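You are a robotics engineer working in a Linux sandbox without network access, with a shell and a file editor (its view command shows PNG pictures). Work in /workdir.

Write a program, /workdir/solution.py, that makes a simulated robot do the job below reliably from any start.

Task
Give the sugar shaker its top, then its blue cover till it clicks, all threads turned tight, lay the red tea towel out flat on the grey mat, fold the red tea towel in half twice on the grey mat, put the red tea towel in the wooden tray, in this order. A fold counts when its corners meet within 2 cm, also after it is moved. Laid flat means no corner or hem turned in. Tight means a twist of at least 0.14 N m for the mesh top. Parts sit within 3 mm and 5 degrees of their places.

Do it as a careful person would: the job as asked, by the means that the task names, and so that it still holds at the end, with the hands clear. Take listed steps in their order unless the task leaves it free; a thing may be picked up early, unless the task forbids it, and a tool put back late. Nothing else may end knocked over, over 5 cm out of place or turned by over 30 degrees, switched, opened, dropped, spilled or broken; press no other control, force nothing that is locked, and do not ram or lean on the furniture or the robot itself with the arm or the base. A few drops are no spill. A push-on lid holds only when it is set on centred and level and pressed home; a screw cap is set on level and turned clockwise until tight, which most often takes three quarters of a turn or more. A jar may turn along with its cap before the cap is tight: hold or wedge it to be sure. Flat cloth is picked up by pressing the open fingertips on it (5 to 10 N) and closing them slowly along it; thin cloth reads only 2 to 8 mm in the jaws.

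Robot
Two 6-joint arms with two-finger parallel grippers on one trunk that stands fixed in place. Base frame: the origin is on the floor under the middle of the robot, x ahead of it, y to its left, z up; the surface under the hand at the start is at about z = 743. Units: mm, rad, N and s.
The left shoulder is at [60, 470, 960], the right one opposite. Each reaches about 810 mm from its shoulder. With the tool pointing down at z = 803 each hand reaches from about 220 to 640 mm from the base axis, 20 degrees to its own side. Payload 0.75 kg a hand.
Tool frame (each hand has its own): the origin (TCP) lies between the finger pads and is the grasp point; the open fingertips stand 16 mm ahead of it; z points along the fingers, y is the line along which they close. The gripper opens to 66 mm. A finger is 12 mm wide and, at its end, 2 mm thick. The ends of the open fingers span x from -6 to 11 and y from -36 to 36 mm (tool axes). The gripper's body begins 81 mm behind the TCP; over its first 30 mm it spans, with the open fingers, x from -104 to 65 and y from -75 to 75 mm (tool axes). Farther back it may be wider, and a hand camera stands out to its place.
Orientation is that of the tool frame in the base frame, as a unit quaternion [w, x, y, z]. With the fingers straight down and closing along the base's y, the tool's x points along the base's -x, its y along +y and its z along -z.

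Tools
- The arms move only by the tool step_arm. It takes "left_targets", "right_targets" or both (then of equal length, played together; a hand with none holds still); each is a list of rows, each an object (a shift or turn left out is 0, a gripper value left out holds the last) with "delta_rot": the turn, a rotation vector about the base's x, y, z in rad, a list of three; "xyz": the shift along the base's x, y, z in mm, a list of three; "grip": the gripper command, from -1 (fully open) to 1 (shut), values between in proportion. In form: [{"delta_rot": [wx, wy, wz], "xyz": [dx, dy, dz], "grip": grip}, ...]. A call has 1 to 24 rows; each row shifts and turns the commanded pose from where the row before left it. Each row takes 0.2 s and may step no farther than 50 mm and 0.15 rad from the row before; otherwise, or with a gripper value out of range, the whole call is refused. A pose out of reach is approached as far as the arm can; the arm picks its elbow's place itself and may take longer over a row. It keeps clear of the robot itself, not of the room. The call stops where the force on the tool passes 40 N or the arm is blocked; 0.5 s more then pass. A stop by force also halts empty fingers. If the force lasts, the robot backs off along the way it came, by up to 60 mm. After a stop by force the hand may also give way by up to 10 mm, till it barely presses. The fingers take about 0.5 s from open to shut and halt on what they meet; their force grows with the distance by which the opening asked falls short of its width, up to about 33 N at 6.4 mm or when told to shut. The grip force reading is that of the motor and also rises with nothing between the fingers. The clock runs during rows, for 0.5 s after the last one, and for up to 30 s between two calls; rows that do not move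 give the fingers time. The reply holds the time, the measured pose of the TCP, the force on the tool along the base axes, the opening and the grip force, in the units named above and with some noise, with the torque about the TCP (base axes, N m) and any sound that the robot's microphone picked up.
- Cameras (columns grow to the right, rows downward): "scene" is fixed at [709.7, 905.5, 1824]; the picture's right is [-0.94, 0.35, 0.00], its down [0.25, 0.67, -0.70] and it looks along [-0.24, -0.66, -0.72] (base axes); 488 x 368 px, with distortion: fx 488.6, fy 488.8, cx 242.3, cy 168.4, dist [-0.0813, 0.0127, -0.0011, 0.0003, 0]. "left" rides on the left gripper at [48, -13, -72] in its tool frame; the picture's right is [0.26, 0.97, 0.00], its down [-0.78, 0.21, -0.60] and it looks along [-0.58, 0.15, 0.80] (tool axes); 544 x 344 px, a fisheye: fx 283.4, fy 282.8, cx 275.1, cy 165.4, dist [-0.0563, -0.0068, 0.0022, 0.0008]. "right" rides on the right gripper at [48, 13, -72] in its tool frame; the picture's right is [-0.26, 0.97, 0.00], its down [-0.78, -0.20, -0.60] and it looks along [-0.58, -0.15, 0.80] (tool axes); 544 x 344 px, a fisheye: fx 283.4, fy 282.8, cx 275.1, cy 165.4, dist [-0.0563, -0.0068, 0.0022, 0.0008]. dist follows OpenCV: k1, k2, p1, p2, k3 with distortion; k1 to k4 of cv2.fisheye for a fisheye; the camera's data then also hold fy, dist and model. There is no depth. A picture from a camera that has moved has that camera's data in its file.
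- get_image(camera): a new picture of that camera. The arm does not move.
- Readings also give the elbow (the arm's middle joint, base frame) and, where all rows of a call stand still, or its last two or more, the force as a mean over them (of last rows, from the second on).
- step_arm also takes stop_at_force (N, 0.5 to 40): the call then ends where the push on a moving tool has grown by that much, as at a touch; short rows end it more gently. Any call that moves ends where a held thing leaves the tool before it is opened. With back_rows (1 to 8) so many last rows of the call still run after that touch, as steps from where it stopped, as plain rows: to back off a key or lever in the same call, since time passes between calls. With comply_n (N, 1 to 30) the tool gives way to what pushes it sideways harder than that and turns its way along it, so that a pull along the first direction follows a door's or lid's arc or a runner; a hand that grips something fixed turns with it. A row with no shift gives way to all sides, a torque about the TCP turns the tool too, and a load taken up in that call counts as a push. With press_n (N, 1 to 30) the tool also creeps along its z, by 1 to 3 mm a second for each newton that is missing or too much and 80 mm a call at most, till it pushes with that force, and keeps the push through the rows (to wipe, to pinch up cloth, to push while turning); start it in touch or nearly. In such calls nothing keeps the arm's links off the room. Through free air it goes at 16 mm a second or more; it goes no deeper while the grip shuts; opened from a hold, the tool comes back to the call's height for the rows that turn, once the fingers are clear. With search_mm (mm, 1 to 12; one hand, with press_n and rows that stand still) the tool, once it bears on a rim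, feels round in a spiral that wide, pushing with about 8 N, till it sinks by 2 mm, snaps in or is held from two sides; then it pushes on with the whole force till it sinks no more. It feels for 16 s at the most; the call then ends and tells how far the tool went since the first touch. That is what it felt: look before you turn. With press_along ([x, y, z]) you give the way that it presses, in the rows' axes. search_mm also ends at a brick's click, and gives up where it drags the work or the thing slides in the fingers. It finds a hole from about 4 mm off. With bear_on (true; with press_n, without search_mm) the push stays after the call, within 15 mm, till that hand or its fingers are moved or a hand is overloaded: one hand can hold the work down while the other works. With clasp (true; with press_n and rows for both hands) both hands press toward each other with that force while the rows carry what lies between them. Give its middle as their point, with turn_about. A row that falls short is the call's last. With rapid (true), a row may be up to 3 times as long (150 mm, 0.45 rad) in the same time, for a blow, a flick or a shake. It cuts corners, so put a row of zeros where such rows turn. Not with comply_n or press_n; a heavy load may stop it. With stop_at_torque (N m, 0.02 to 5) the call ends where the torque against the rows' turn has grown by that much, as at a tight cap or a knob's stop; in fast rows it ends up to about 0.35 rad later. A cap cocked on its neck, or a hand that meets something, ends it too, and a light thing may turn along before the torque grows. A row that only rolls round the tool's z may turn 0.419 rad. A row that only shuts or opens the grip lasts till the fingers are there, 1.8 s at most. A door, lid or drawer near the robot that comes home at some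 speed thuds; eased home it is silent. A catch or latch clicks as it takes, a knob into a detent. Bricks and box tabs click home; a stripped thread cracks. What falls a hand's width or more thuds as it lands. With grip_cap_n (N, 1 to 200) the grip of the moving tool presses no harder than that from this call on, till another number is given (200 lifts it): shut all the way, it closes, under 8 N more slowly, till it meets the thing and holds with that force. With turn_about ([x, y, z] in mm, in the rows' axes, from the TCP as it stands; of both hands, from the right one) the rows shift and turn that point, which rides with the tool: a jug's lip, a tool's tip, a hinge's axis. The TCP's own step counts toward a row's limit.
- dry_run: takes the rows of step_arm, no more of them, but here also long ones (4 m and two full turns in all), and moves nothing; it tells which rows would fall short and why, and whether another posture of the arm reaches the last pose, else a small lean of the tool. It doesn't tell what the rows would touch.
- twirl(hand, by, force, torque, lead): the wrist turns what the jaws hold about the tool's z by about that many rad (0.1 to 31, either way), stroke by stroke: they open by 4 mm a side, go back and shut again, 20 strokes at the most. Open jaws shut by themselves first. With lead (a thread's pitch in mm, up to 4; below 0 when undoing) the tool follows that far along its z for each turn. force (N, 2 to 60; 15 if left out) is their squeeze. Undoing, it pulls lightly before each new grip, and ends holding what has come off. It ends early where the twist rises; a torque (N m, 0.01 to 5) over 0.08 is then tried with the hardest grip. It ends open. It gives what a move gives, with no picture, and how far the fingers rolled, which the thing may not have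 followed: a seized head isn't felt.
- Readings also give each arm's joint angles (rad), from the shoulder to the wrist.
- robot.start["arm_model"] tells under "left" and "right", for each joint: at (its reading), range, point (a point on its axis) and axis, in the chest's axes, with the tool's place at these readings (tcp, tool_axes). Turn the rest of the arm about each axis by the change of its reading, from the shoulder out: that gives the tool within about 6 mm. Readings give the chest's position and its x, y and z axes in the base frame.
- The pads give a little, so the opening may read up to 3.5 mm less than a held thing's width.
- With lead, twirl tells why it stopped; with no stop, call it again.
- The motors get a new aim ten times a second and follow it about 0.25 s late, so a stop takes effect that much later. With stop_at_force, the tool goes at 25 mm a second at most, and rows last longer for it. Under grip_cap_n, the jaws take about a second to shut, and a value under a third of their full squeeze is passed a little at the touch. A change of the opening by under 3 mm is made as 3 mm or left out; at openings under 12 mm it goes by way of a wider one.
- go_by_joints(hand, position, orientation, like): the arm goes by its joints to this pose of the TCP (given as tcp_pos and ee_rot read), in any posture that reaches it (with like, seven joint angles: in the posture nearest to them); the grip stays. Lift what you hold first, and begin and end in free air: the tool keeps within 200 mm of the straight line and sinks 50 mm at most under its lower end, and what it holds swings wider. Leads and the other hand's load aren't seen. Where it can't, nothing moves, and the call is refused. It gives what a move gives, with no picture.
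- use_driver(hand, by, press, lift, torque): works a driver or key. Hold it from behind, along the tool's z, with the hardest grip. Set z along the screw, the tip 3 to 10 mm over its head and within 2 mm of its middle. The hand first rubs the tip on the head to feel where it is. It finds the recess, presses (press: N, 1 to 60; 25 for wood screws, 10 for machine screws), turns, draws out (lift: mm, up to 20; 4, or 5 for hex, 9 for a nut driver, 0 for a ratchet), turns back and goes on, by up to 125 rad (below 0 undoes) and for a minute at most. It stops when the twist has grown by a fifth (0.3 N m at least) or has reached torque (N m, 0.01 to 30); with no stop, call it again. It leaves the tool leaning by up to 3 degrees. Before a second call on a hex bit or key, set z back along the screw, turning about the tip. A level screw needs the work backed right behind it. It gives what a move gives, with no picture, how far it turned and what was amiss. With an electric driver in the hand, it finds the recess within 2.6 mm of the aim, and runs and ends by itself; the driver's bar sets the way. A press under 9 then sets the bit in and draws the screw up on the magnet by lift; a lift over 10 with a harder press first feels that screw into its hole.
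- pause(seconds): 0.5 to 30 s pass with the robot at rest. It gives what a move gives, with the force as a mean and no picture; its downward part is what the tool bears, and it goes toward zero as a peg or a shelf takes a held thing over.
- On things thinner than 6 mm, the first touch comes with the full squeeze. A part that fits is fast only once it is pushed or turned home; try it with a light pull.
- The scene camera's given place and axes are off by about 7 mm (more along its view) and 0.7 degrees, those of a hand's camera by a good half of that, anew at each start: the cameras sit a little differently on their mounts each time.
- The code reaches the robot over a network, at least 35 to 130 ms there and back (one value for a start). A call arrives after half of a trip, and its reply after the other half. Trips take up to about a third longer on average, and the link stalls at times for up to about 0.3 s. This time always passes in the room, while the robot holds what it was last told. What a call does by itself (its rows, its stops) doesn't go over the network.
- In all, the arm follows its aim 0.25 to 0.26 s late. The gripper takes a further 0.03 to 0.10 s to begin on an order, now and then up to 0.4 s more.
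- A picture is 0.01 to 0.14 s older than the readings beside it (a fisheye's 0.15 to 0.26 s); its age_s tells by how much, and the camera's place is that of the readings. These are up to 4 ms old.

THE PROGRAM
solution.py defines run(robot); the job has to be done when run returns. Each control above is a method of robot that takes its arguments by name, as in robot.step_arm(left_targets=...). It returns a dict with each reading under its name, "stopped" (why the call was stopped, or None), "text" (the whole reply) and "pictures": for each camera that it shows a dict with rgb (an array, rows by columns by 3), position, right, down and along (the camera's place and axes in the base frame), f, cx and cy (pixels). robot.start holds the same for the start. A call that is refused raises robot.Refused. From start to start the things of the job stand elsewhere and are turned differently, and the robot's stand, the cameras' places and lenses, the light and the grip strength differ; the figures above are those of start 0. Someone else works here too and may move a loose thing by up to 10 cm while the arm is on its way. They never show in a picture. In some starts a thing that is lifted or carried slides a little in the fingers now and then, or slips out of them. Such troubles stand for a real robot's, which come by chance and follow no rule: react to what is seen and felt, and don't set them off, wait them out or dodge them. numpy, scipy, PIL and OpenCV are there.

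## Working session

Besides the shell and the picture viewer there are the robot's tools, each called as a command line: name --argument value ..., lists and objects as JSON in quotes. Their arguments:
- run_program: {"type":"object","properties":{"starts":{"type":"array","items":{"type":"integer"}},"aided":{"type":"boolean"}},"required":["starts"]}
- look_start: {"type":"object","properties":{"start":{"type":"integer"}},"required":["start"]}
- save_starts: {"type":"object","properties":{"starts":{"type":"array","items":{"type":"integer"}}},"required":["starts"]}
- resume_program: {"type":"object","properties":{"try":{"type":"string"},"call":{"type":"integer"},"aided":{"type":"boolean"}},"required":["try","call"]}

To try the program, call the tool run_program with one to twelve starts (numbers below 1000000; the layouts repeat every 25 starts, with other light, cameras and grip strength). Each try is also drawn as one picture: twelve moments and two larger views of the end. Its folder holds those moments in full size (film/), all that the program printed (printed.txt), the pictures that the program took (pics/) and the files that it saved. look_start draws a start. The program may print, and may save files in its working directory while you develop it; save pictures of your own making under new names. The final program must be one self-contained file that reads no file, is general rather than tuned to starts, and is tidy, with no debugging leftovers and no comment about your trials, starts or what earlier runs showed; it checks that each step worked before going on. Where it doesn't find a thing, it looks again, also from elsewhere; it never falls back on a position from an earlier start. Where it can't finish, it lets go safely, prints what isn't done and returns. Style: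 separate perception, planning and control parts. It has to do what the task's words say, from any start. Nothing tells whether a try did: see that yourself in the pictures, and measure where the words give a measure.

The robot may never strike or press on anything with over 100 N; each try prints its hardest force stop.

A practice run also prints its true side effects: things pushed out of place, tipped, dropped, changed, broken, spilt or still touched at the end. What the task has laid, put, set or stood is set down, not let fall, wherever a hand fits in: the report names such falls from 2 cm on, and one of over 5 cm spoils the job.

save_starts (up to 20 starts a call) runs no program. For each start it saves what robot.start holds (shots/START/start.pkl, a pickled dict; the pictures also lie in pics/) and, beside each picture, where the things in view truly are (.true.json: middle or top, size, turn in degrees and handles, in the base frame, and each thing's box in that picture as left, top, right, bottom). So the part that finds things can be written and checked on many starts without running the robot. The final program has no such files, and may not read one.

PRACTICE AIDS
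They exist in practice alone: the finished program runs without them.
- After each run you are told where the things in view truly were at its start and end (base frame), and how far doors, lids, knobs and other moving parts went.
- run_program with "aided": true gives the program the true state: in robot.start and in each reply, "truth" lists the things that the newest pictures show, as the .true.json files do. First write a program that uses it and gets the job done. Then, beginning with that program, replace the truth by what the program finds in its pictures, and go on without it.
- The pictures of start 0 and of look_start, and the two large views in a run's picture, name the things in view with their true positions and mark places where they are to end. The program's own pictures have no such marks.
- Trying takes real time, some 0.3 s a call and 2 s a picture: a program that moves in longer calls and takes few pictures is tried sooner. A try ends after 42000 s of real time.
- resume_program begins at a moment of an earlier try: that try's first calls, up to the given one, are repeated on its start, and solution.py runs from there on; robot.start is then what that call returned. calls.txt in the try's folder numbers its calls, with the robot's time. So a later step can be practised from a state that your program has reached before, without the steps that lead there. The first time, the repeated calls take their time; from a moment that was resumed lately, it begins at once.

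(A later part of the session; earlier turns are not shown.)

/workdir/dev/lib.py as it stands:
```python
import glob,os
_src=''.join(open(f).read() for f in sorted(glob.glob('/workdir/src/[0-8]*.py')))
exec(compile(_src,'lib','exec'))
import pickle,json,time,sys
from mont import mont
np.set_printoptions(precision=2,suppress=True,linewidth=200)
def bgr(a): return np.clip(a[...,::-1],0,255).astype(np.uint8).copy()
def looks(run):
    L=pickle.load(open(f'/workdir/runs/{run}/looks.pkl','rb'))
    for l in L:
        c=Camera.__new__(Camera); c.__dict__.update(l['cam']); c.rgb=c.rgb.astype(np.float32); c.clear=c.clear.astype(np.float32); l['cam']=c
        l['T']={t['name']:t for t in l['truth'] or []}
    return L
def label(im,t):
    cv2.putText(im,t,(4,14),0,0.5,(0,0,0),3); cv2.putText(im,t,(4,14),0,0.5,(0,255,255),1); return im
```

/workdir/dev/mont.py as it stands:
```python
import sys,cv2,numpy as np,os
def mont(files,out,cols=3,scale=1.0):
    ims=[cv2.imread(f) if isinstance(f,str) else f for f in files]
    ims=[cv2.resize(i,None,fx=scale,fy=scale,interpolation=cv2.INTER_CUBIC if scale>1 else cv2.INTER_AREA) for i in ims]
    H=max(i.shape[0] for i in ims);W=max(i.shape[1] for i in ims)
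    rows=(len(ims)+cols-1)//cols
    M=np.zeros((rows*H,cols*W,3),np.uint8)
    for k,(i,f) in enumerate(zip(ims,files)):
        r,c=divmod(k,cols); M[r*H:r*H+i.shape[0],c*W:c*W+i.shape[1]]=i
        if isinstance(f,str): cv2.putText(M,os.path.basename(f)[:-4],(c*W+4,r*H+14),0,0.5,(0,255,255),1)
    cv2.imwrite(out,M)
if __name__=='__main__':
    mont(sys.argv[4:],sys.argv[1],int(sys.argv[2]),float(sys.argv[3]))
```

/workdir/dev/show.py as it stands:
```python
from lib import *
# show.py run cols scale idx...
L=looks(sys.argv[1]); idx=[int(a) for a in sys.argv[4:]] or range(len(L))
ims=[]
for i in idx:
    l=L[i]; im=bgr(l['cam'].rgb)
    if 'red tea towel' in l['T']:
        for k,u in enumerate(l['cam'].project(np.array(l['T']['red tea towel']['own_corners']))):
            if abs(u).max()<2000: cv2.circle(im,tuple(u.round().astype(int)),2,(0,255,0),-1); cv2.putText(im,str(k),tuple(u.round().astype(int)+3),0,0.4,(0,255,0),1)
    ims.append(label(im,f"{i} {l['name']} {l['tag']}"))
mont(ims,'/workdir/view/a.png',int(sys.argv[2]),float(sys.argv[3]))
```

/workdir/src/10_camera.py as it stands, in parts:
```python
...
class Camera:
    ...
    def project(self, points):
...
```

run_program --starts '[0,1,2,3,4,5]' --aided true

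```text
start 0: the program ran to its end; ended at 148 s after 95 calls; force stops 0; side effects: none; picture: runs/007_start0/film.png
truly, at the start (base frame, mm): shaker can middle [610.0, -385.0, 781.0], turned -101.0 degrees; mesh top middle [704.0, -457.0, 750.0], turned -82.0 degrees; blue cover middle [725.0, 241.0, 746.0], turned -55.0 degrees; red tea towel middle [428.0, 341.0, 762.0], its own corners [[390.0, 315.0, 742.0], [424.0, 227.0, 741.0], [496.0, 242.0, 770.0], [512.0, 443.0, 741.0]], 26% lying open; grey mat top [443.0, -60.0, 743.0], turned -90.0 degrees; linen tray top [399.0, -454.0, 745.0], turned -86.0 degrees; wooden tray middle [399.0, -454.0, 752.0], turned -86.0 degrees
truly, at the end (base frame, mm): shaker can middle [610.0, -385.0, 781.0], turned -101.0 degrees; mesh top middle [704.0, -457.0, 750.0], turned -82.0 degrees; blue cover middle [725.0, 241.0, 746.0], turned -55.0 degrees; red tea towel middle [412.0, -218.0, 755.0], its own corners [[532.0, -272.0, 769.0], [297.0, -230.0, 758.0], [533.0, -203.0, 744.0], [346.0, -102.0, 753.0]], 32% lying open; grey mat top [443.0, -60.0, 743.0], turned -90.0 degrees; linen tray top [399.0, -454.0, 745.0], turned -86.0 degrees; wooden tray middle [399.0, -454.0, 752.0], turned -86.0 degrees

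start 1: the program ran to its end; ended at 64 s after 45 calls; force stops 0; side effects: none; picture: runs/007_start1/film.png
truly, at the start (base frame, mm): shaker can middle [684.0, -273.0, 781.0], turned -67.0 degrees; mesh top middle [651.0, -395.0, 750.0], turned -125.0 degrees; blue cover middle [712.0, 243.0, 746.0], turned -71.0 degrees; red tea towel middle [428.0, 441.0, 762.0], its own corners [[390.0, 416.0, 742.0], [424.0, 328.0, 741.0], [496.0, 342.0, 770.0], [512.0, 543.0, 741.0]], 26% lying open; grey mat top [443.0, 40.0, 743.0], turned -90.0 degrees; linen tray top [411.0, -356.0, 745.0], turned -89.0 degrees; tea towel middle [68.0, 1048.0, 913.0], its own corners [[-46.0, 881.0, 911.0], [-41.0, 883.0, 913.0], [-43.0, 890.0, 914.0], [-42.0, 894.0, 916.0]], 26% lying open; wooden tray middle [411.0, -356.0, 752.0], turned -89.0 degrees
truly, at the end (base frame, mm): shaker can middle [684.0, -273.0, 781.0], turned -67.0 degrees; mesh top middle [651.0, -395.0, 750.0], turned -125.0 degrees; blue cover middle [712.0, 243.0, 746.0], turned -71.0 degrees; red tea towel middle [428.0, 441.0, 761.0], its own corners [[390.0, 416.0, 741.0], [438.0, 328.0, 741.0], [496.0, 342.0, 770.0], [512.0, 543.0, 741.0]], 26% lying open; grey mat top [443.0, 40.0, 743.0], turned -90.0 degrees; linen tray top [411.0, -356.0, 745.0], turned -89.0 degrees; wooden tray middle [411.0, -356.0, 752.0], turned -89.0 degrees
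EXC Failure('pinch out of reach')

start 2: the program ran to its end; ended at 137 s after 93 calls; force stops 0; side effects: none; picture: runs/007_start2/film.png
truly, at the start (base frame, mm): shaker can middle [715.0, -313.0, 781.0], turned -80.0 degrees; mesh top middle [632.0, -450.0, 750.0], turned -73.0 degrees; blue cover middle [704.0, 202.0, 746.0], turned -128.0 degrees; red tea towel middle [428.0, 341.0, 762.0], its own corners [[390.0, 315.0, 742.0], [424.0, 227.0, 741.0], [496.0, 242.0, 770.0], [512.0, 443.0, 741.0]], 26% lying open; grey mat top [443.0, -60.0, 743.0], turned -90.0 degrees; linen tray top [414.0, -475.0, 745.0], turned -89.0 degrees; wooden tray middle [414.0, -475.0, 752.0], turned -89.0 degrees; tea towel middle [68.0, 948.0, 913.0], its own corners [[-46.0, 781.0, 911.0], [-41.0, 783.0, 913.0], [-42.0, 790.0, 914.0], [-42.0, 794.0, 916.0]], 26% lying open
truly, at the end (base frame, mm): shaker can middle [715.0, -313.0, 781.0], turned -80.0 degrees; mesh top middle [632.0, -450.0, 750.0], turned -73.0 degrees; blue cover middle [704.0, 202.0, 746.0], turned -128.0 degrees; red tea towel middle [344.0, -71.0, 750.0], its own corners [[311.0, -309.0, 749.0], [392.0, -194.0, 744.0], [245.0, 143.0, 744.0], [390.0, 29.0, 744.0]], 39% lying open; grey mat top [443.0, -60.0, 743.0], turned -90.0 degrees; linen tray top [414.0, -475.0, 745.0], turned -89.0 degrees; wooden tray middle [414.0, -475.0, 752.0], turned -89.0 degrees

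start 3: the program ran to its end; ended at 131 s after 93 calls; force stops 0; side effects: none; picture: runs/007_start3/film.png
truly, at the start (base frame, mm): shaker can middle [628.0, -389.0, 781.0], turned -90.0 degrees; mesh top middle [660.0, -480.0, 750.0], turned -121.0 degrees; blue cover middle [703.0, 241.0, 746.0], turned -70.0 degrees; red tea towel middle [428.0, 341.0, 762.0], its own corners [[390.0, 315.0, 742.0], [424.0, 227.0, 741.0], [496.0, 242.0, 770.0], [512.0, 443.0, 741.0]], 26% lying open; grey mat top [443.0, -60.0, 743.0], turned -90.0 degrees; linen tray top [422.0, -446.0, 745.0], turned -89.0 degrees; tea towel middle [68.0, 948.0, 913.0], its own corners [[-46.0, 781.0, 911.0], [-41.0, 783.0, 913.0], [-42.0, 790.0, 914.0], [-42.0, 794.0, 916.0]], 26% lying open; wooden tray middle [422.0, -446.0, 752.0], turned -89.0 degrees
truly, at the end (base frame, mm): shaker can middle [628.0, -389.0, 781.0], turned -90.0 degrees; mesh top middle [660.0, -480.0, 750.0], turned -121.0 degrees; blue cover middle [703.0, 241.0, 746.0], turned -70.0 degrees; red tea towel middle [469.0, -229.0, 758.0], its own corners [[287.0, -236.0, 747.0], [548.0, -333.0, 741.0], [546.0, -137.0, 744.0], [438.0, -188.0, 744.0]], 29% lying open; grey mat top [443.0, -60.0, 743.0], turned -90.0 degrees; linen tray top [422.0, -446.0, 745.0], turned -89.0 degrees; wooden tray middle [422.0, -446.0, 752.0], turned -89.0 degrees

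start 4: the program ran to its end; ended at 147 s after 98 calls; force stops 0; side effects: none; picture: runs/007_start4/film.png
truly, at the start (base frame, mm): shaker can middle [657.0, -384.0, 781.0], turned -100.0 degrees; mesh top middle [618.0, -460.0, 750.0], turned -96.0 degrees; blue cover middle [580.0, 264.0, 746.0], turned -94.0 degrees; red tea towel middle [428.0, 341.0, 762.0], its own corners [[390.0, 315.0, 742.0], [424.0, 227.0, 741.0], [496.0, 242.0, 770.0], [512.0, 443.0, 741.0]], 26% lying open; grey mat top [443.0, -60.0, 743.0], turned -90.0 degrees; linen tray top [414.0, -473.0, 745.0], turned -92.0 degrees; wooden tray middle [414.0, -473.0, 752.0], turned -92.0 degrees
truly, at the end (base frame, mm): shaker can middle [657.0, -384.0, 781.0], turned -100.0 degrees; mesh top middle [618.0, -460.0, 750.0], turned -96.0 degrees; blue cover middle [580.0, 264.0, 746.0], turned -94.0 degrees; red tea towel middle [444.0, 92.0, 759.0], its own corners [[486.0, 157.0, 754.0], [299.0, 105.0, 747.0], [470.0, 220.0, 741.0], [445.0, -22.0, 744.0]], 28% lying open; grey mat top [443.0, -60.0, 743.0], turned -90.0 degrees; linen tray top [414.0, -473.0, 745.0], turned -92.0 degrees; wooden tray middle [414.0, -473.0, 752.0], turned -92.0 degrees

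start 5: the program ran to its end; ended at 64 s after 44 calls; force stops 0; side effects: red towel is still touched; picture: runs/007_start5/film.png
truly, at the start (base frame, mm): shaker can middle [658.0, -365.0, 781.0], turned -97.0 degrees; mesh top middle [626.0, -483.0, 750.0], turned -113.0 degrees; blue cover middle [661.0, 194.0, 746.0], turned -85.0 degrees; red tea towel middle [428.0, 341.0, 762.0], its own corners [[390.0, 316.0, 742.0], [424.0, 228.0, 741.0], [496.0, 242.0, 770.0], [512.0, 443.0, 741.0]], 26% lying open; grey mat top [443.0, -60.0, 743.0], turned -90.0 degrees; linen tray top [414.0, -457.0, 745.0], turned -94.0 degrees; tea towel middle [68.0, 948.0, 913.0], its own corners [[-46.0, 781.0, 911.0], [-41.0, 783.0, 913.0], [-42.0, 790.0, 914.0], [-42.0, 794.0, 916.0]], 26% lying open; wooden tray middle [414.0, -457.0, 752.0], turned -94.0 degrees
truly, at the end (base frame, mm): shaker can middle [658.0, -365.0, 781.0], turned -97.0 degrees; mesh top middle [626.0, -483.0, 750.0], turned -113.0 degrees; blue cover middle [661.0, 194.0, 746.0], turned -85.0 degrees; red tea towel middle [536.0, 298.0, 789.0], its own corners [[539.0, 128.0, 744.0], [372.0, 235.0, 741.0], [574.0, 345.0, 953.0], [582.0, 290.0, 749.0]], 35% lying open; grey mat top [443.0, -60.0, 743.0], turned -90.0 degrees; linen tray top [414.0, -457.0, 745.0], turned -94.0 degrees; wooden tray middle [414.0, -457.0, 752.0], turned -94.0 degrees
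EXC Failure('pinch out of reach')
```

```bash
cd /workdir; cut -c1-230 runs/007_start0/log.txt | tail -n +12; cd dev; python3 show.py 007_start0 4 0.85
```

```text
[24 25s] cal [443.  -59.6   0. ] [ 1.5 -4.1  2.9  5.2 -4.8 57.3] [-1.3 -1.5  4.5  5.5 -6.6 20.3] [ 0.6  0.9 -5.7] [-3.2 -4.3 16.1]
[25 32s]    . step_arm  [15, 15] 7.7s l p[338.3, 598.2, 1017.7] F[1.0, 0.2, -4.2] M[-0.02, -0.18, 0.0] w65.9 g0.0 r p[336.6, -598.2, 1021.5] F[-0.2, -0.5, -4.8] M[0.07, -0.05, 0.04] w65.9 g0.1
[26 34s]    . pause {'seconds': 0.5} [] 1.6s
[27 34s] look 0 scene start can [610, -385, 781] y-101 t0 | top [704, -457, 750] y-82 t0 | cover [725, 241, 746] y-55 t0 | towel own [[390, 315, 742], [424, 227, 741], [496, 242, 770], [512, 443, 741]] top 804.0 open 0.26
[28 36s]    . step_arm  [10] 3.1s l p[511.1, 441.4, 807.4] F[-6.3, 0.7, 0.8] M[-0.01, 0.26, 0.03] w35.9 g0.0
[29 38s]    . step_arm  [4] 2.5s l p[511.6, 439.7, 780.6] F[-0.6, 0.9, 1.7] M[0.03, 0.13, 0.0] w35.9 g0.1
[30 39s]    . step_arm  [2] 3.2s l p[512.5, 436.7, 757.6] F[2.2, 0.3, 3.6] M[0.08, 0.24, -0.05] w35.9 g0.1
[31 40s]    . step_arm {'press_n': 7} [4] 6.2s l p[514.2, 436.4, 757.3] F[-1.9, 1.5, 13.1] M[-0.08, 0.43, -0.08] w36.3 g0.6
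[31 40s] pressed [512.5 436.9 743.5] aim [508.8 439.1 742. ]
[32 41s]    . pause {'seconds': 0.5} [] 3.6s
[33 41s] look 1 left pressed can [610, -385, 781] y-101 t0 | top [704, -457, 750] y-82 t0 | cover [725, 241, 746] y-55 t0 | towel own [[390, 315, 742], [424, 227, 741], [496, 242, 770], [514, 443, 741]] top 804.0 open 0.26
[34 49s]    . step_arm {'press_n': 7} [11] 42.8s l p[515.3, 435.4, 760.3] F[0.1, 0.7, 9.9] M[-0.1, -0.06, 0.06] w7.0 g11.1
[34 49s] closed [513.7 435.8 746.5] 7.0
[35 50s]    . pause {'seconds': 0.5} [] 7.4s
[36 50s] look 2 left closed can [610, -385, 781] y-101 t0 | top [704, -457, 750] y-82 t0 | cover [725, 241, 746] y-55 t0 | towel own [[390, 315, 742], [424, 227, 741], [504, 245, 768], [518, 444, 741]] top 805.0 open 0.26
[37 56s]    . step_arm  [24] 25.7s l p[426.2, 78.1, 1244.4] F[-1.7, 1.1, -5.0] M[0.04, 0.1, -0.01] w2.3 g33.7
[38 58s]    . step_arm  [4] 7.2s l p[397.0, -20.0, 1299.1] F[-4.9, 7.1, -7.0] M[0.18, 0.14, 0.03] w2.3 g33.3
[39 59s]    . pause {'seconds': 0.5} [] 4.5s
[40 59s] look 3 scene hang can [610, -385, 781] y-101 t0 | top [704, -457, 750] y-82 t0 | cover [725, 241, 746] y-55 t0 | towel own [[335, -14, 907], [474, -77, 860], [403, -43, 1132], [428, -32, 1288]] top 1313.0 open 0.13
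[40 59s] grip [ 402.4  -30.7 1291.9] [391.1 440.3 160.4  26. ]
[41 63s]    . step_arm  [17] 18.7s l p[398.0, 288.3, 938.6] F[6.7, -4.8, 0.0] M[0.09, 0.16, 0.06] w2.3 g33.7
[42 67s]    . step_arm  [16] 16.7s r p[348.7, -90.6, 902.4] F[-5.9, -8.5, -2.4] M[0.1, -0.17, -0.04] w65.9 g0.0
[43 67s] look 4 right tail can [610, -385, 781] y-101 t0 | top [704, -457, 750] y-82 t0 | cover [725, 241, 746] y-55 t0 | towel own [[344, 117, 755], [448, -4, 744], [405, 199, 746], [413, 297, 913]] top 940.0 open 0.3
[44 67s] look 5 scene tail can [610, -385, 781] y-101 t0 | top [704, -457, 750] y-82 t0 | cover [725, 241, 746] y-55 t0 | towel own [[344, 117, 755], [448, -4, 744], [405, 199, 746], [413, 297, 913]] top 940.0 open 0.3
[45 69s]    . step_arm  [9] 10.4s r p[439.2, 13.8, 814.2] F[-9.3, -12.8, -1.2] M[0.21, -0.09, 0.02] w35.9 g0.0
[46 71s]    . step_arm  [4] 4.6s r p[445.2, 17.0, 785.2] F[-7.7, -9.3, 2.1] M[-0.16, 0.15, -0.01] w35.9 g0.1
[47 72s]    . step_arm  [2] 4.0s r p[445.4, 15.5, 762.5] F[2.7, 4.5, 6.9] M[-0.13, 0.15, -0.02] w35.9 g0.0
[48 73s]    . step_arm {'press_n': 7} [4] 4.9s r p[445.8, 15.9, 762.5] F[-4.1, -6.0, 7.8] M[-0.12, 0.17, -0.04] w35.9 g0.0
[48 73s] pressed [445.9  16.4 746.7] aim [444.5  15.7 745. ]
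[49 74s]    . pause {'seconds': 0.5} [] 4.8s
[50 74s] look 6 right pressed can [610, -385, 781] y-101 t0 | top [704, -457, 750] y-82 t0 | cover [725, 241, 746] y-55 t0 | towel own [[344, 117, 755], [449, -3, 743], [405, 199, 746], [413, 297, 913]] top 940.0 open 0.3
[51 83s]    . step_arm {'press_n': 7} [11] 42.6s r p[447.7, 18.0, 762.5] F[4.1, 6.0, 10.8] M[0.11, -0.03, 0.05] w2.3 g9.0
[51 83s] closed [447.9  18.7 746.8] 2.3
[52 84s]    . pause {'seconds': 0.5} [] 6.1s
[53 84s] look 7 right closed can [610, -385, 781] y-101 t0 | top [704, -457, 750] y-82 t0 | cover [725, 241, 746] y-55 t0 | towel own [[350, 118, 754], [446, 16, 743], [410, 200, 743], [413, 297, 912]] top 940.0 open 0.31
[54 86s]    . step_arm  [4] 9.1s r p[459.8, 35.8, 843.6] F[-0.8, -0.3, -3.6] M[0.08, -0.13, -0.02] w2.3 g8.0
[55 89s]    . step_arm  [15, 15] 19.1s l p[444.0, 157.6, 1076.5] F[-8.1, 5.1, -4.7] M[-0.1, -0.11, 0.0] w2.3 g32.7 r p[443.5, -276.9, 1081.9] F[-6.9, -2.0, -4.4] M[0.04, -0.16, -0.03] w2.3 g7.8
[56 90s]    . pause {'seconds': 0.5} [] 5.3s
[57 90s] look 8 scene diagonal can [610, -385, 781] y-101 t0 | top [704, -457, 750] y-82 t0 | cover [725, 241, 746] y-55 t0 | towel own [[388, -159, 873], [446, -279, 1059], [494, 55, 888], [452, 170, 1049]] top 1081.0 open 0.26
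[57 90s] grips [370.2 432.7 207.3  23.2] [232.8   9.3 378.1 444.8] 2.3 2.3
[58 95s]    . step_arm  [17, 17] 25.1s l p[297.6, 158.6, 767.0] F[1.2, -2.7, 8.3] M[0.14, 0.11, 0.03] w2.3 g33.3 r p[294.2, -275.6, 770.6] F[0.9, 3.1, 4.1] M[-0.15, 0.15, 0.03] w2.3 g8.0
[59 96s]    . step_arm  [2, 2] 7.2s l p[294.7, 161.2, 763.6] F[2.1, -2.7, 2.6] M[0.19, 0.15, -0.04] w30.0 g0.0 r p[295.0, -275.1, 770.8] F[2.5, 1.9, 0.5] M[-0.13, 0.16, -0.02] w30.4 g0.0
[60 97s]    . step_arm  [3, 3] 4.5s l p[293.1, 162.4, 833.2] F[-1.3, -0.4, -5.8] M[-0.14, -0.15, 0.01] w30.0 g0.2 r p[293.7, -276.5, 839.0] F[0.1, 1.0, -4.5] M[0.11, -0.13, 0.03] w30.4 g0.1
[61 100s]    . step_arm  [10, 10] 2.9s l p[322.9, 84.6, 966.1] F[-5.2, 8.7, -2.2] M[-0.11, -0.19, 0.05] w65.9 g0.1 r p[319.6, -202.8, 965.3] F[-5.9, -4.3, -1.4] M[0.12, -0.16, -0.06] w65.9 g0.0
[62 100s] look 9 left triangle can [610, -385, 781] y-101 t0 | top [704, -457, 750] y-82 t0 | cover [725, 241, 746] y-55 t0 | towel own [[419, -152, 744], [281, -285, 747], [479, 50, 744], [298, 160, 756]] top 772.0 open 0.55
[63 100s] look 10 right triangle can [610, -385, 781] y-101 t0 | top [704, -457, 750] y-82 t0 | cover [725, 241, 746] y-55 t0 | towel own [[419, -152, 744], [281, -285, 747], [479, 50, 744], [298, 160, 756]] top 772.0 open 0.55
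[64 100s] look 11 scene triangle can [610, -385, 781] y-101 t0 | top [704, -457, 750] y-82 t0 | cover [725, 241, 746] y-55 t0 | towel own [[419, -152, 744], [281, -285, 747], [479, 50, 744], [298, 160, 756]] top 772.0 open 0.55
[64 100s] pair [2, 1]
[65 103s]    . step_arm  [12, 12] 6.3s l p[460.7, 44.9, 810.4] F[-10.6, 11.4, 0.0] M[-0.18, -0.1, 0.03] w35.9 g0.1 r p[296.4, -270.7, 811.8] F[2.3, 0.8, 3.1] M[-0.09, 0.16, 0.01] w35.9 g0.0
[66 105s]    . step_arm  [4, 4] 2.8s l p[462.1, 44.9, 780.5] F[-0.7, 1.6, 2.2] M[0.13, 0.18, 0.01] w35.9 g0.1 r p[295.8, -271.3, 785.0] F[1.7, 1.0, 3.5] M[-0.1, 0.17, -0.07] w35.9 g0.0
[67 106s]    . step_arm  [3] 2.7s l p[458.7, 42.9, 780.0] F[12.3, -13.2, -1.9] M[0.19, 0.11, -0.01] w35.9 g0.0
[68 107s]    . step_arm  [3] 2.6s l p[461.7, 44.7, 785.3] F[-3.0, 3.6, -3.0] M[-0.09, -0.2, 0.03] w35.9 g0.0
[69 108s]    . step_arm  [3] 3.3s l p[461.8, 45.3, 760.7] F[-2.1, 2.8, 2.6] M[0.12, 0.03, 0.01] w35.9 g0.1
[70 110s]    . step_arm {'press_n': 7} [4] 6.3s l p[462.6, 44.1, 759.2] F[-5.1, 4.8, 9.1] M[0.21, 0.23, -0.04] w36.3 g0.4
[70 110s] pressed [461.3  44.9 745.7] aim [459.6  45.1 745. ]
[71 111s]    . pause {'seconds': 0.5} [] 6.0s
[72 111s] look 12 left pressed can [610, -385, 781] y-101 t0 | top [704, -457, 750] y-82 t0 | cover [725, 241, 746] y-55 t0 | towel own [[419, -152, 744], [281, -285, 747], [480, 49, 743], [299, 160, 756]] top 771.0 open 0.55
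[73 115s]    . step_arm {'press_n': 7} [11] 23.2s l p[462.8, 41.6, 759.6] F[-7.1, 8.6, 9.9] M[-0.07, -0.07, 0.0] w0.0 g26.0
[73 115s] closed [461.5  42.4 746.1] 0.0
[74 116s]    . pause {'seconds': 0.5} [] 4.6s
[75 116s] look 13 left closed can [610, -385, 781] y-101 t0 | top [704, -457, 750] y-82 t0 | cover [725, 241, 746] y-55 t0 | towel own [[419, -152, 744], [281, -284, 746], [464, 43, 743], [305, 153, 754]] top 769.0 open 0.55
[76 118s]    . step_arm  [2] 4.7s r p[295.7, -271.2, 760.7] F[1.0, -0.3, 4.9] M[-0.08, 0.13, -0.05] w35.9 g0.1
[77 119s]    . step_arm {'press_n': 7} [4] 6.8s r p[296.2, -270.5, 760.3] F[-1.0, -1.8, 12.6] M[0.26, -0.05, -0.01] w35.5 g0.0
[77 119s] pressed [ 293.5 -268.8  745.1] aim [ 293.4 -269.3  745. ]
[78 120s]    . pause {'seconds': 0.5} [] 4.5s
[79 120s] look 14 right pressed can [610, -385, 781] y-101 t0 | top [704, -457, 750] y-82 t0 | cover [725, 241, 746] y-55 t0 | towel own [[419, -152, 744], [283, -281, 744], [464, 43, 743], [305, 153, 754]] top 769.0 open 0.55
[80 129s]    . step_arm {'press_n': 7} [11] 38.3s r p[296.1, -270.1, 760.2] F[1.1, 0.4, 10.6] M[0.14, -0.06, 0.02] w5.9 g6.6
[80 129s] closed [ 293.4 -268.3  745. ] 5.9
[81 130s]    . pause {'seconds': 0.5} [] 5.0s
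[82 130s] look 15 right closed can [610, -385, 781] y-101 t0 | top [704, -457, 750] y-82 t0 | cover [725, 241, 746] y-55 t0 | towel own [[423, -151, 744], [291, -269, 744], [464, 43, 743], [304, 152, 755]] top 770.0 open 0.55
[83 132s]    . step_arm  [3, 3] 7.7s l p[476.4, 28.4, 833.8] F[-3.0, 2.3, -2.7] M[-0.11, -0.19, 0.01] w0.0 g25.8 r p[304.6, -263.3, 810.9] F[-0.4, -1.3, -5.0] M[0.15, -0.13, -0.04] w2.0 g32.6
[84 135s]    . step_arm  [15, 15] 15.6s l p[443.3, 126.3, 1114.5] F[-8.0, 8.0, -7.1] M[-0.12, -0.12, 0.0] w0.0 g26.1 r p[440.0, -244.6, 1116.0] F[-7.1, -4.0, -5.3] M[0.09, -0.14, -0.06] w2.0 g33.2
[85 136s]    . pause {'seconds': 0.5} [] 4.2s
[86 136s] look 16 scene edge can [610, -385, 781] y-101 t0 | top [704, -457, 750] y-82 t0 | cover [725, 241, 746] y-55 t0 | towel own [[490, -264, 873], [440, -241, 1100], [530, -198, 744], [344, -98, 752]] top 1114.0 open 0.25
[86 136s] grips [451.1 362.8 487.9 424.7] [234.    1.6 370.2 389.5] 0.0 2.0
[87 141s]    . step_arm  [20, 20] 21.0s l p[308.5, 126.4, 763.8] F[1.0, -2.5, 3.2] M[0.15, 0.16, 0.04] w0.0 g25.6 r p[310.8, -240.4, 769.3] F[1.1, 0.4, 3.7] M[-0.09, 0.12, -0.08] w2.0 g33.2
[88 142s]    . pause {'seconds': 0.5} [] 5.4s
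[89 142s] look 17 scene down can [610, -385, 781] y-101 t0 | top [704, -457, 750] y-82 t0 | cover [725, 241, 746] y-55 t0 | towel own [[531, -271, 774], [309, -238, 753], [532, -203, 744], [346, -102, 753]] top 787.0 open 0.31
[90 144s]    . step_arm  [2, 2] 7.3s l p[306.5, 126.2, 762.9] F[-1.7, 1.8, 1.8] M[-0.16, -0.15, -0.03] w30.0 g0.0 r p[311.0, -240.0, 768.9] F[1.5, 2.6, 0.9] M[-0.15, 0.17, 0.04] w30.0 g0.2
[91 145s]    . step_arm  [3, 3] 4.4s l p[307.4, 124.1, 831.0] F[-0.9, 0.9, -5.7] M[-0.15, -0.04, 0.02] w30.0 g0.0 r p[307.5, -240.0, 837.1] F[-0.9, -0.7, -5.0] M[0.12, -0.11, -0.01] w30.0 g0.1
[92 148s]    . step_arm  [10, 10] 3.2s l p[323.2, 85.6, 965.7] F[-3.2, 4.9, -1.2] M[-0.06, -0.03, 0.03] w65.9 g0.0 r p[321.5, -202.4, 967.9] F[-5.4, -4.8, -2.1] M[0.18, -0.11, -0.09] w65.9 g0.1
[93 148s] look 18 left flat can [610, -385, 781] y-101 t0 | top [704, -457, 750] y-82 t0 | cover [725, 241, 746] y-55 t0 | towel own [[532, -272, 769], [297, -230, 758], [533, -203, 744], [346, -102, 753]] top 784.0 open 0.32
[94 148s] look 19 right flat can [610, -385, 781] y-101 t0 | top [704, -457, 750] y-82 t0 | cover [725, 241, 746] y-55 t0 | towel own [[532, -272, 769], [297, -230, 758], [533, -203, 744], [346, -102, 753]] top 784.0 open 0.32
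[95 148s] look 20 scene flat can [610, -385, 781] y-101 t0 | top [704, -457, 750] y-82 t0 | cover [725, 241, 746] y-55 t0 | towel own [[532, -272, 769], [297, -230, 758], [533, -203, 744], [346, -102, 753]] top 784.0 open 0.32
```

View /workdir/view/a.png

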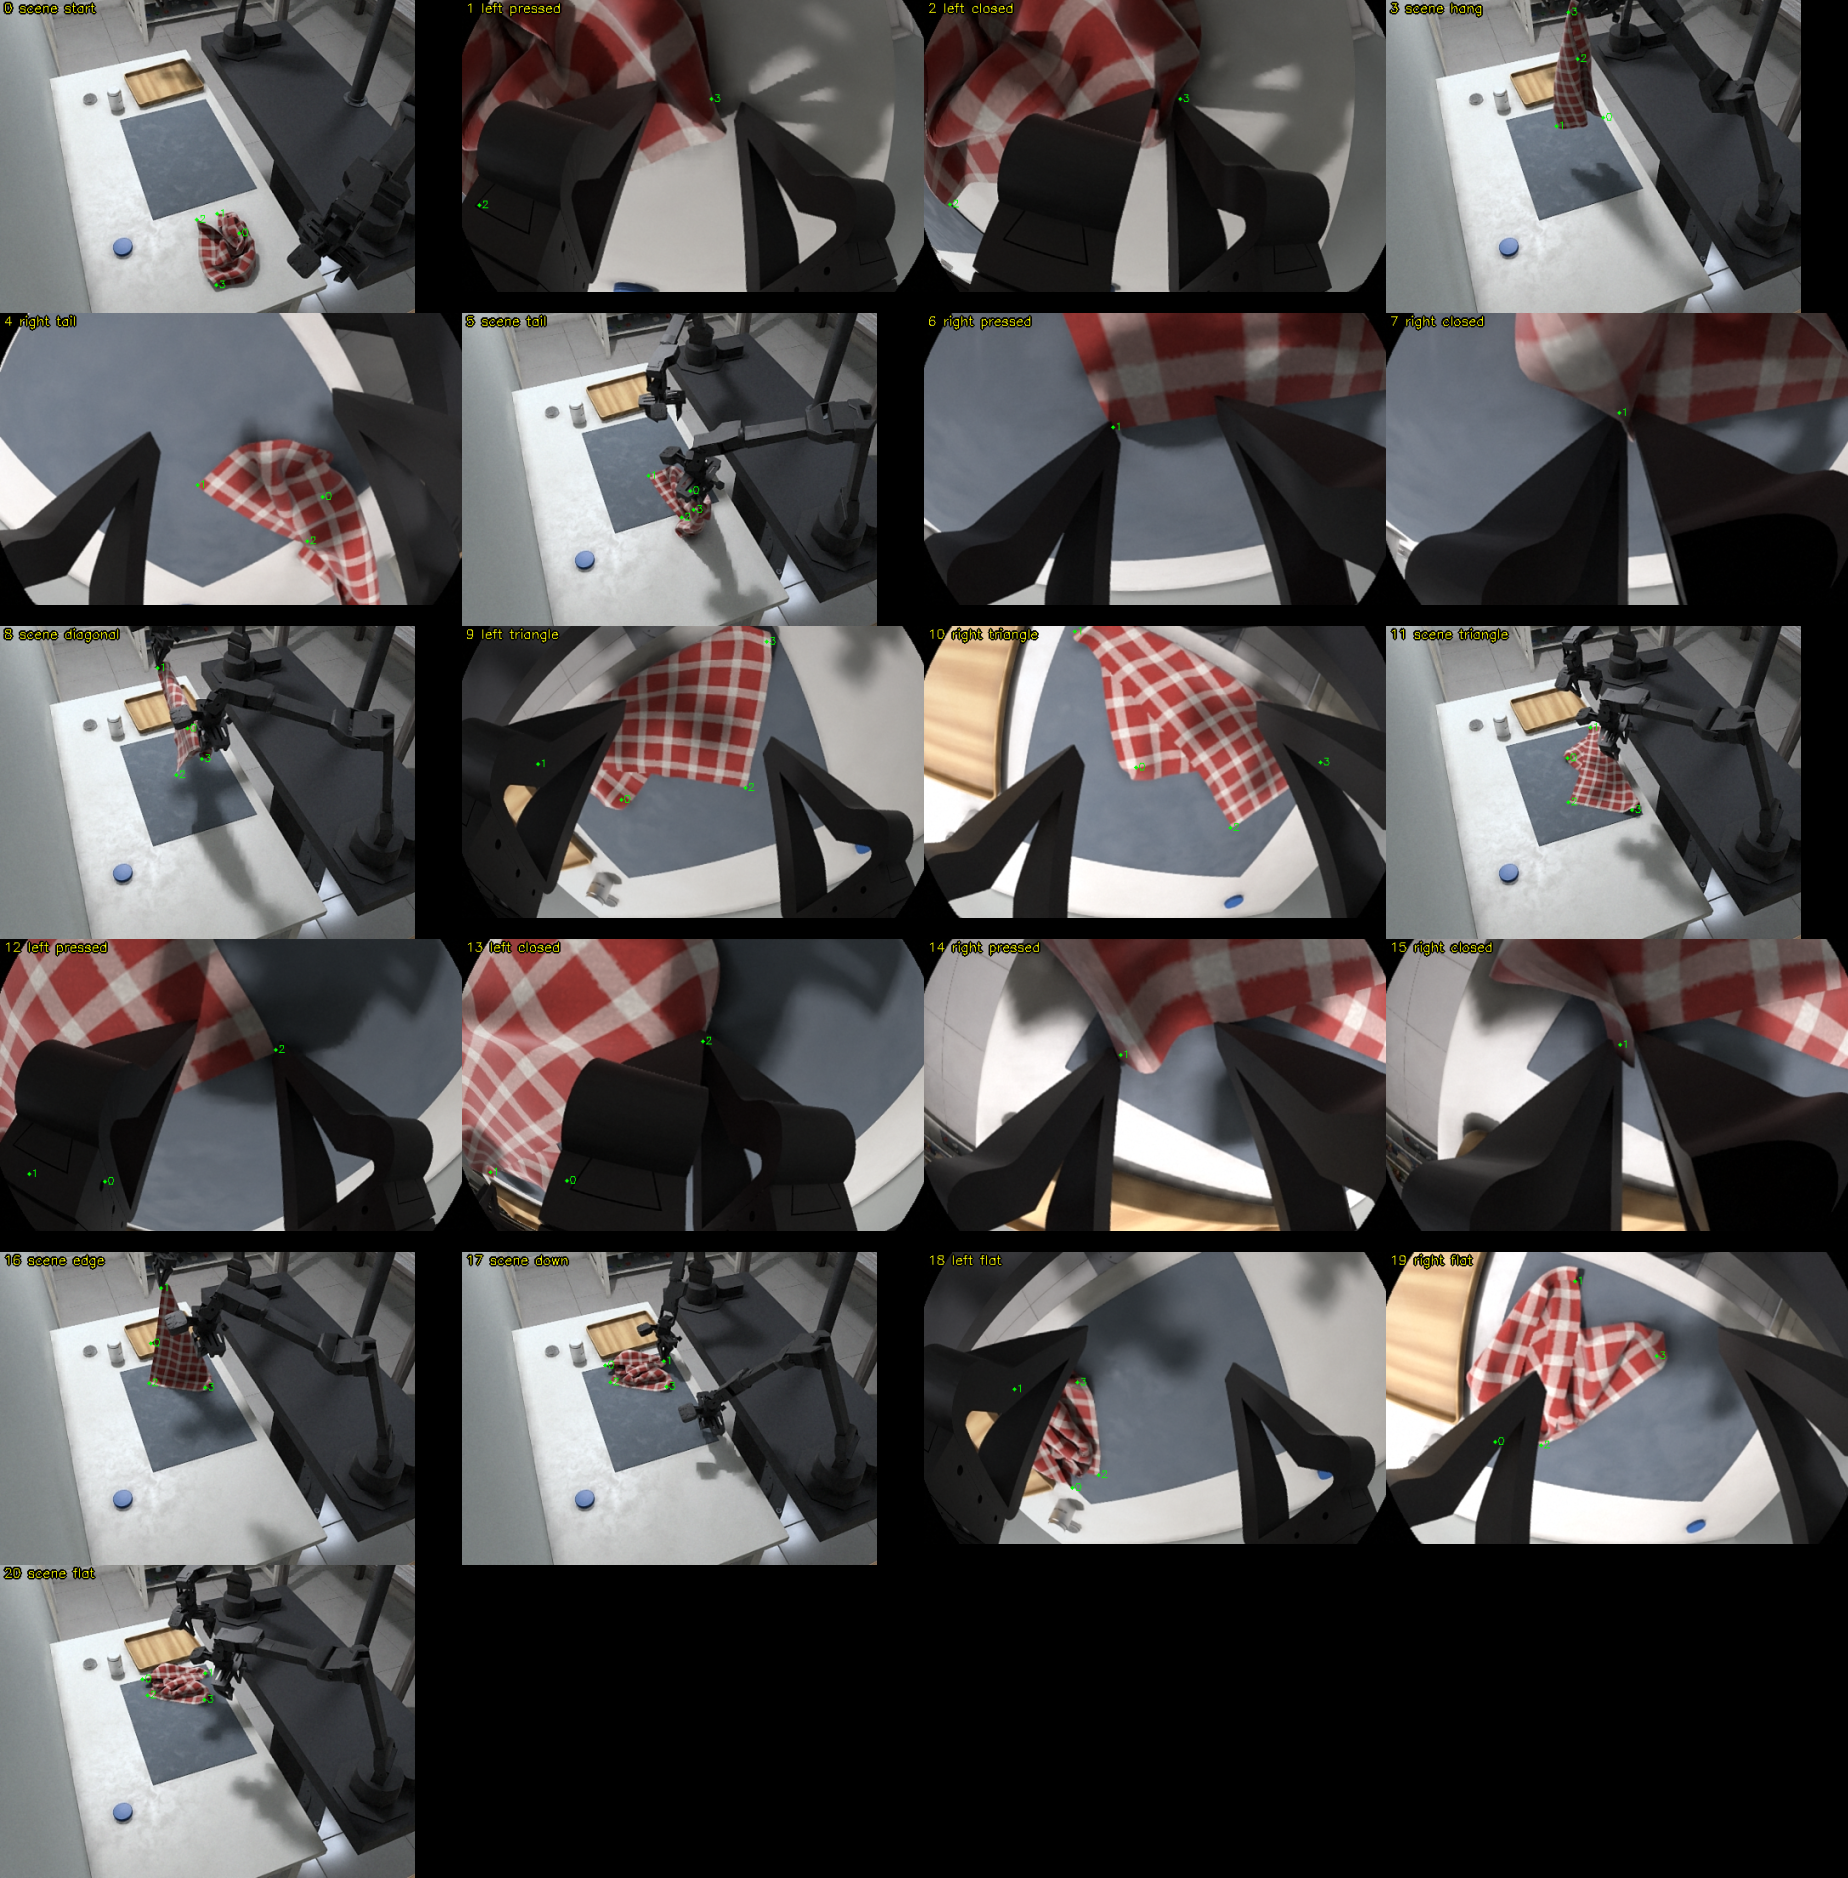

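```bash
cd /workdir && head -2 runs/007_start1/log.txt; for s in 1 2 3 4 5; do echo == $s; grep -E "\] (pressed|closed|grip|pair)|scene (triangle|flat)" runs/007_start$s/log.txt | sed -e 's/can .*| towel/ /' | cut -c1-200; done; cd dev; python3 - <<'EOF'
from lib import *
ims=[]
for s in range(1,6):
    for i,l in enumerate(looks(f'007_start{s}')):
        if l['tag'] in('pressed','closed') : 
            im=bgr(l['cam'].rgb)
            for k,u in enumerate(l['cam'].project(np.array(l['T']['red tea towel']['own_corners']))):
                if abs(u).max()<2000: cv2.circle(im,tuple(u.round().astype(int)),2,(0,255,0),-1)
            ims.append(label(im[0:260,110:440].copy(),f"s{s} {i} {l['name']} {l['tag']} {l['opening'][l['name']]}"))
mont(ims,'/workdir/view/a.png',6,0.9)
EOF
```

```text
[0 0s] /workdir/runs/007_start1
[0 0s] variant 1
== 1
[31 40s] pressed [423.6 345.  741.8] aim [424.6 346.  742. ]
[34 44s] closed [423.6 345.  741.7] 0.0
[40 53s] grip [ 405.7   42.8 1227.8] [613.5 565.1 554.3 706. ]
== 2
[31 39s] pressed [486.  255.7 742.6] aim [485.8 256.8 742. ]
[34 48s] closed [487.4 256.4 744. ] 7.0
[40 58s] grip [ 409.4  -25.1 1265.3] [496.4 399.8   4.7 275.5]
[48 72s] pressed [391.7 -21.3 744.7] aim [389.3 -23.  745. ]
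[51 77s] closed [392.1 -21.6 744.7] 1.7
[57 84s] grips [441.8 384.1   6.8 263.6] [ 21.6 108.6 425.  365. ] 1.7 1.7
[64 93s] look 11 scene triangle   own [[295, -302, 746], [388, -200, 744], [270, 159, 760], [392, 29, 744]] top 770.0 open 0.38
[64 93s] pair [2, 1]
[68 100s] pressed [280.7 140.3 746.8] aim [280.2 141.8 745. ]
[71 105s] closed [280.8 140.3 746.9] 0.0
[75 109s] pressed [ 369.  -195.3  747.2] aim [ 368.4 -195.8  745. ]
[78 118s] closed [ 367.4 -194.9  747.6] 4.9
[84 126s] grips [567.6 478.5 397.1 372.4] [381.4 363.  559.4 449.9] 0.0 0.0
[93 137s] look 20 scene flat   own [[311, -309, 749], [392, -194, 744], [245, 143, 744], [390, 29, 744]] top 770.0 open 0.39
== 3
[31 38s] pressed [512.8 439.3 744.5] aim [508.8 439.1 742. ]
[34 43s] closed [516.4 438.1 744.5] 2.4
[40 54s] grip [ 399.9  -30.8 1288.2] [379.4 448.6 216.4  23. ]
[48 67s] pressed [368.3  66.1 748.5] aim [366.6  64.8 745. ]
[51 77s] closed [364.8  70.7 748.8] 3.6
[57 84s] grips [366.2 431.9 214.8  27.3] [ 26.  228.7 437.9 374.4] 5.1 2.4
[64 91s] look 11 scene triangle   own [[482, -200, 744], [539, -199, 744], [564, 145, 744], [479, 158, 744]] top 791.0 open 0.24
[64 91s] pair [3, 0]
[68 97s] pressed [493.8 140.4 747.8] aim [492.1 142.9 745. ]
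[71 101s] closed [492.5 137.8 747.5] 0.0
[75 104s] pressed [ 497.2 -184.5  748.8] aim [ 496.  -185.7  745. ]
[78 114s] closed [ 499.1 -185.4  748.5] 2.7
[84 120s] grips [359.8 453.  444.5 494. ] [ 19.8 237.2 389.6 359.2] 0.0 2.7
[93 131s] look 20 scene flat   own [[287, -236, 747], [548, -333, 741], [546, -137, 744], [438, -188, 744]] top 796.0 open 0.29
== 4
[31 40s] pressed [427.7 242.8 743. ] aim [424.6 245.  742. ]
[34 45s] closed [428.1 244.9 742.9] 2.0
[40 54s] grip [ 399.1  -36.8 1288.5] [269.8  17.9 365.9 473.2]
[51 72s] pressed [447.9 -24.5 744.9] aim [446.9 -27.2 745. ]
[54 82s] closed [448.6 -20.8 744.8] 5.5
[60 88s] grips [264.8  12.4 368.7 432.9] [331.3 421.2 204.3  36.6] 1.8 2.2
[67 99s] look 11 scene triangle   own [[460, 2, 749], [274, 151, 760], [502, -157, 746], [288, -287, 744]] top 769.0 open 0.57
[67 99s] pair [1, 2]
[73 109s] pressed [288.9 135.7 746.4] aim [287.9 136.6 745. ]
[76 118s] closed [288.9 135.7 746.4] 4.2
[80 122s] pressed [ 485.1 -151.9  744.2] aim [ 482.4 -153.1  745. ]
[83 126s] closed [ 484.6 -150.1  744.2] 0.0
[89 134s] grips [236.4  19.9 362.8 387.4] [473.7 358.  580.3 421.6] 2.2 0.0
[98 146s] look 20 scene flat   own [[486, 157, 754], [299, 105, 747], [470, 220, 741], [445, -22, 744]] top 807.0 open 0.28
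== 5
[31 39s] pressed [486.7 255.2 741.7] aim [485.8 256.8 742. ]
[34 44s] closed [486.8 256.7 741.7] 1.5
[39 52s] grip [ 431.5   36.3 1240.3] [475.2 378.9  29.7 242.8]
```

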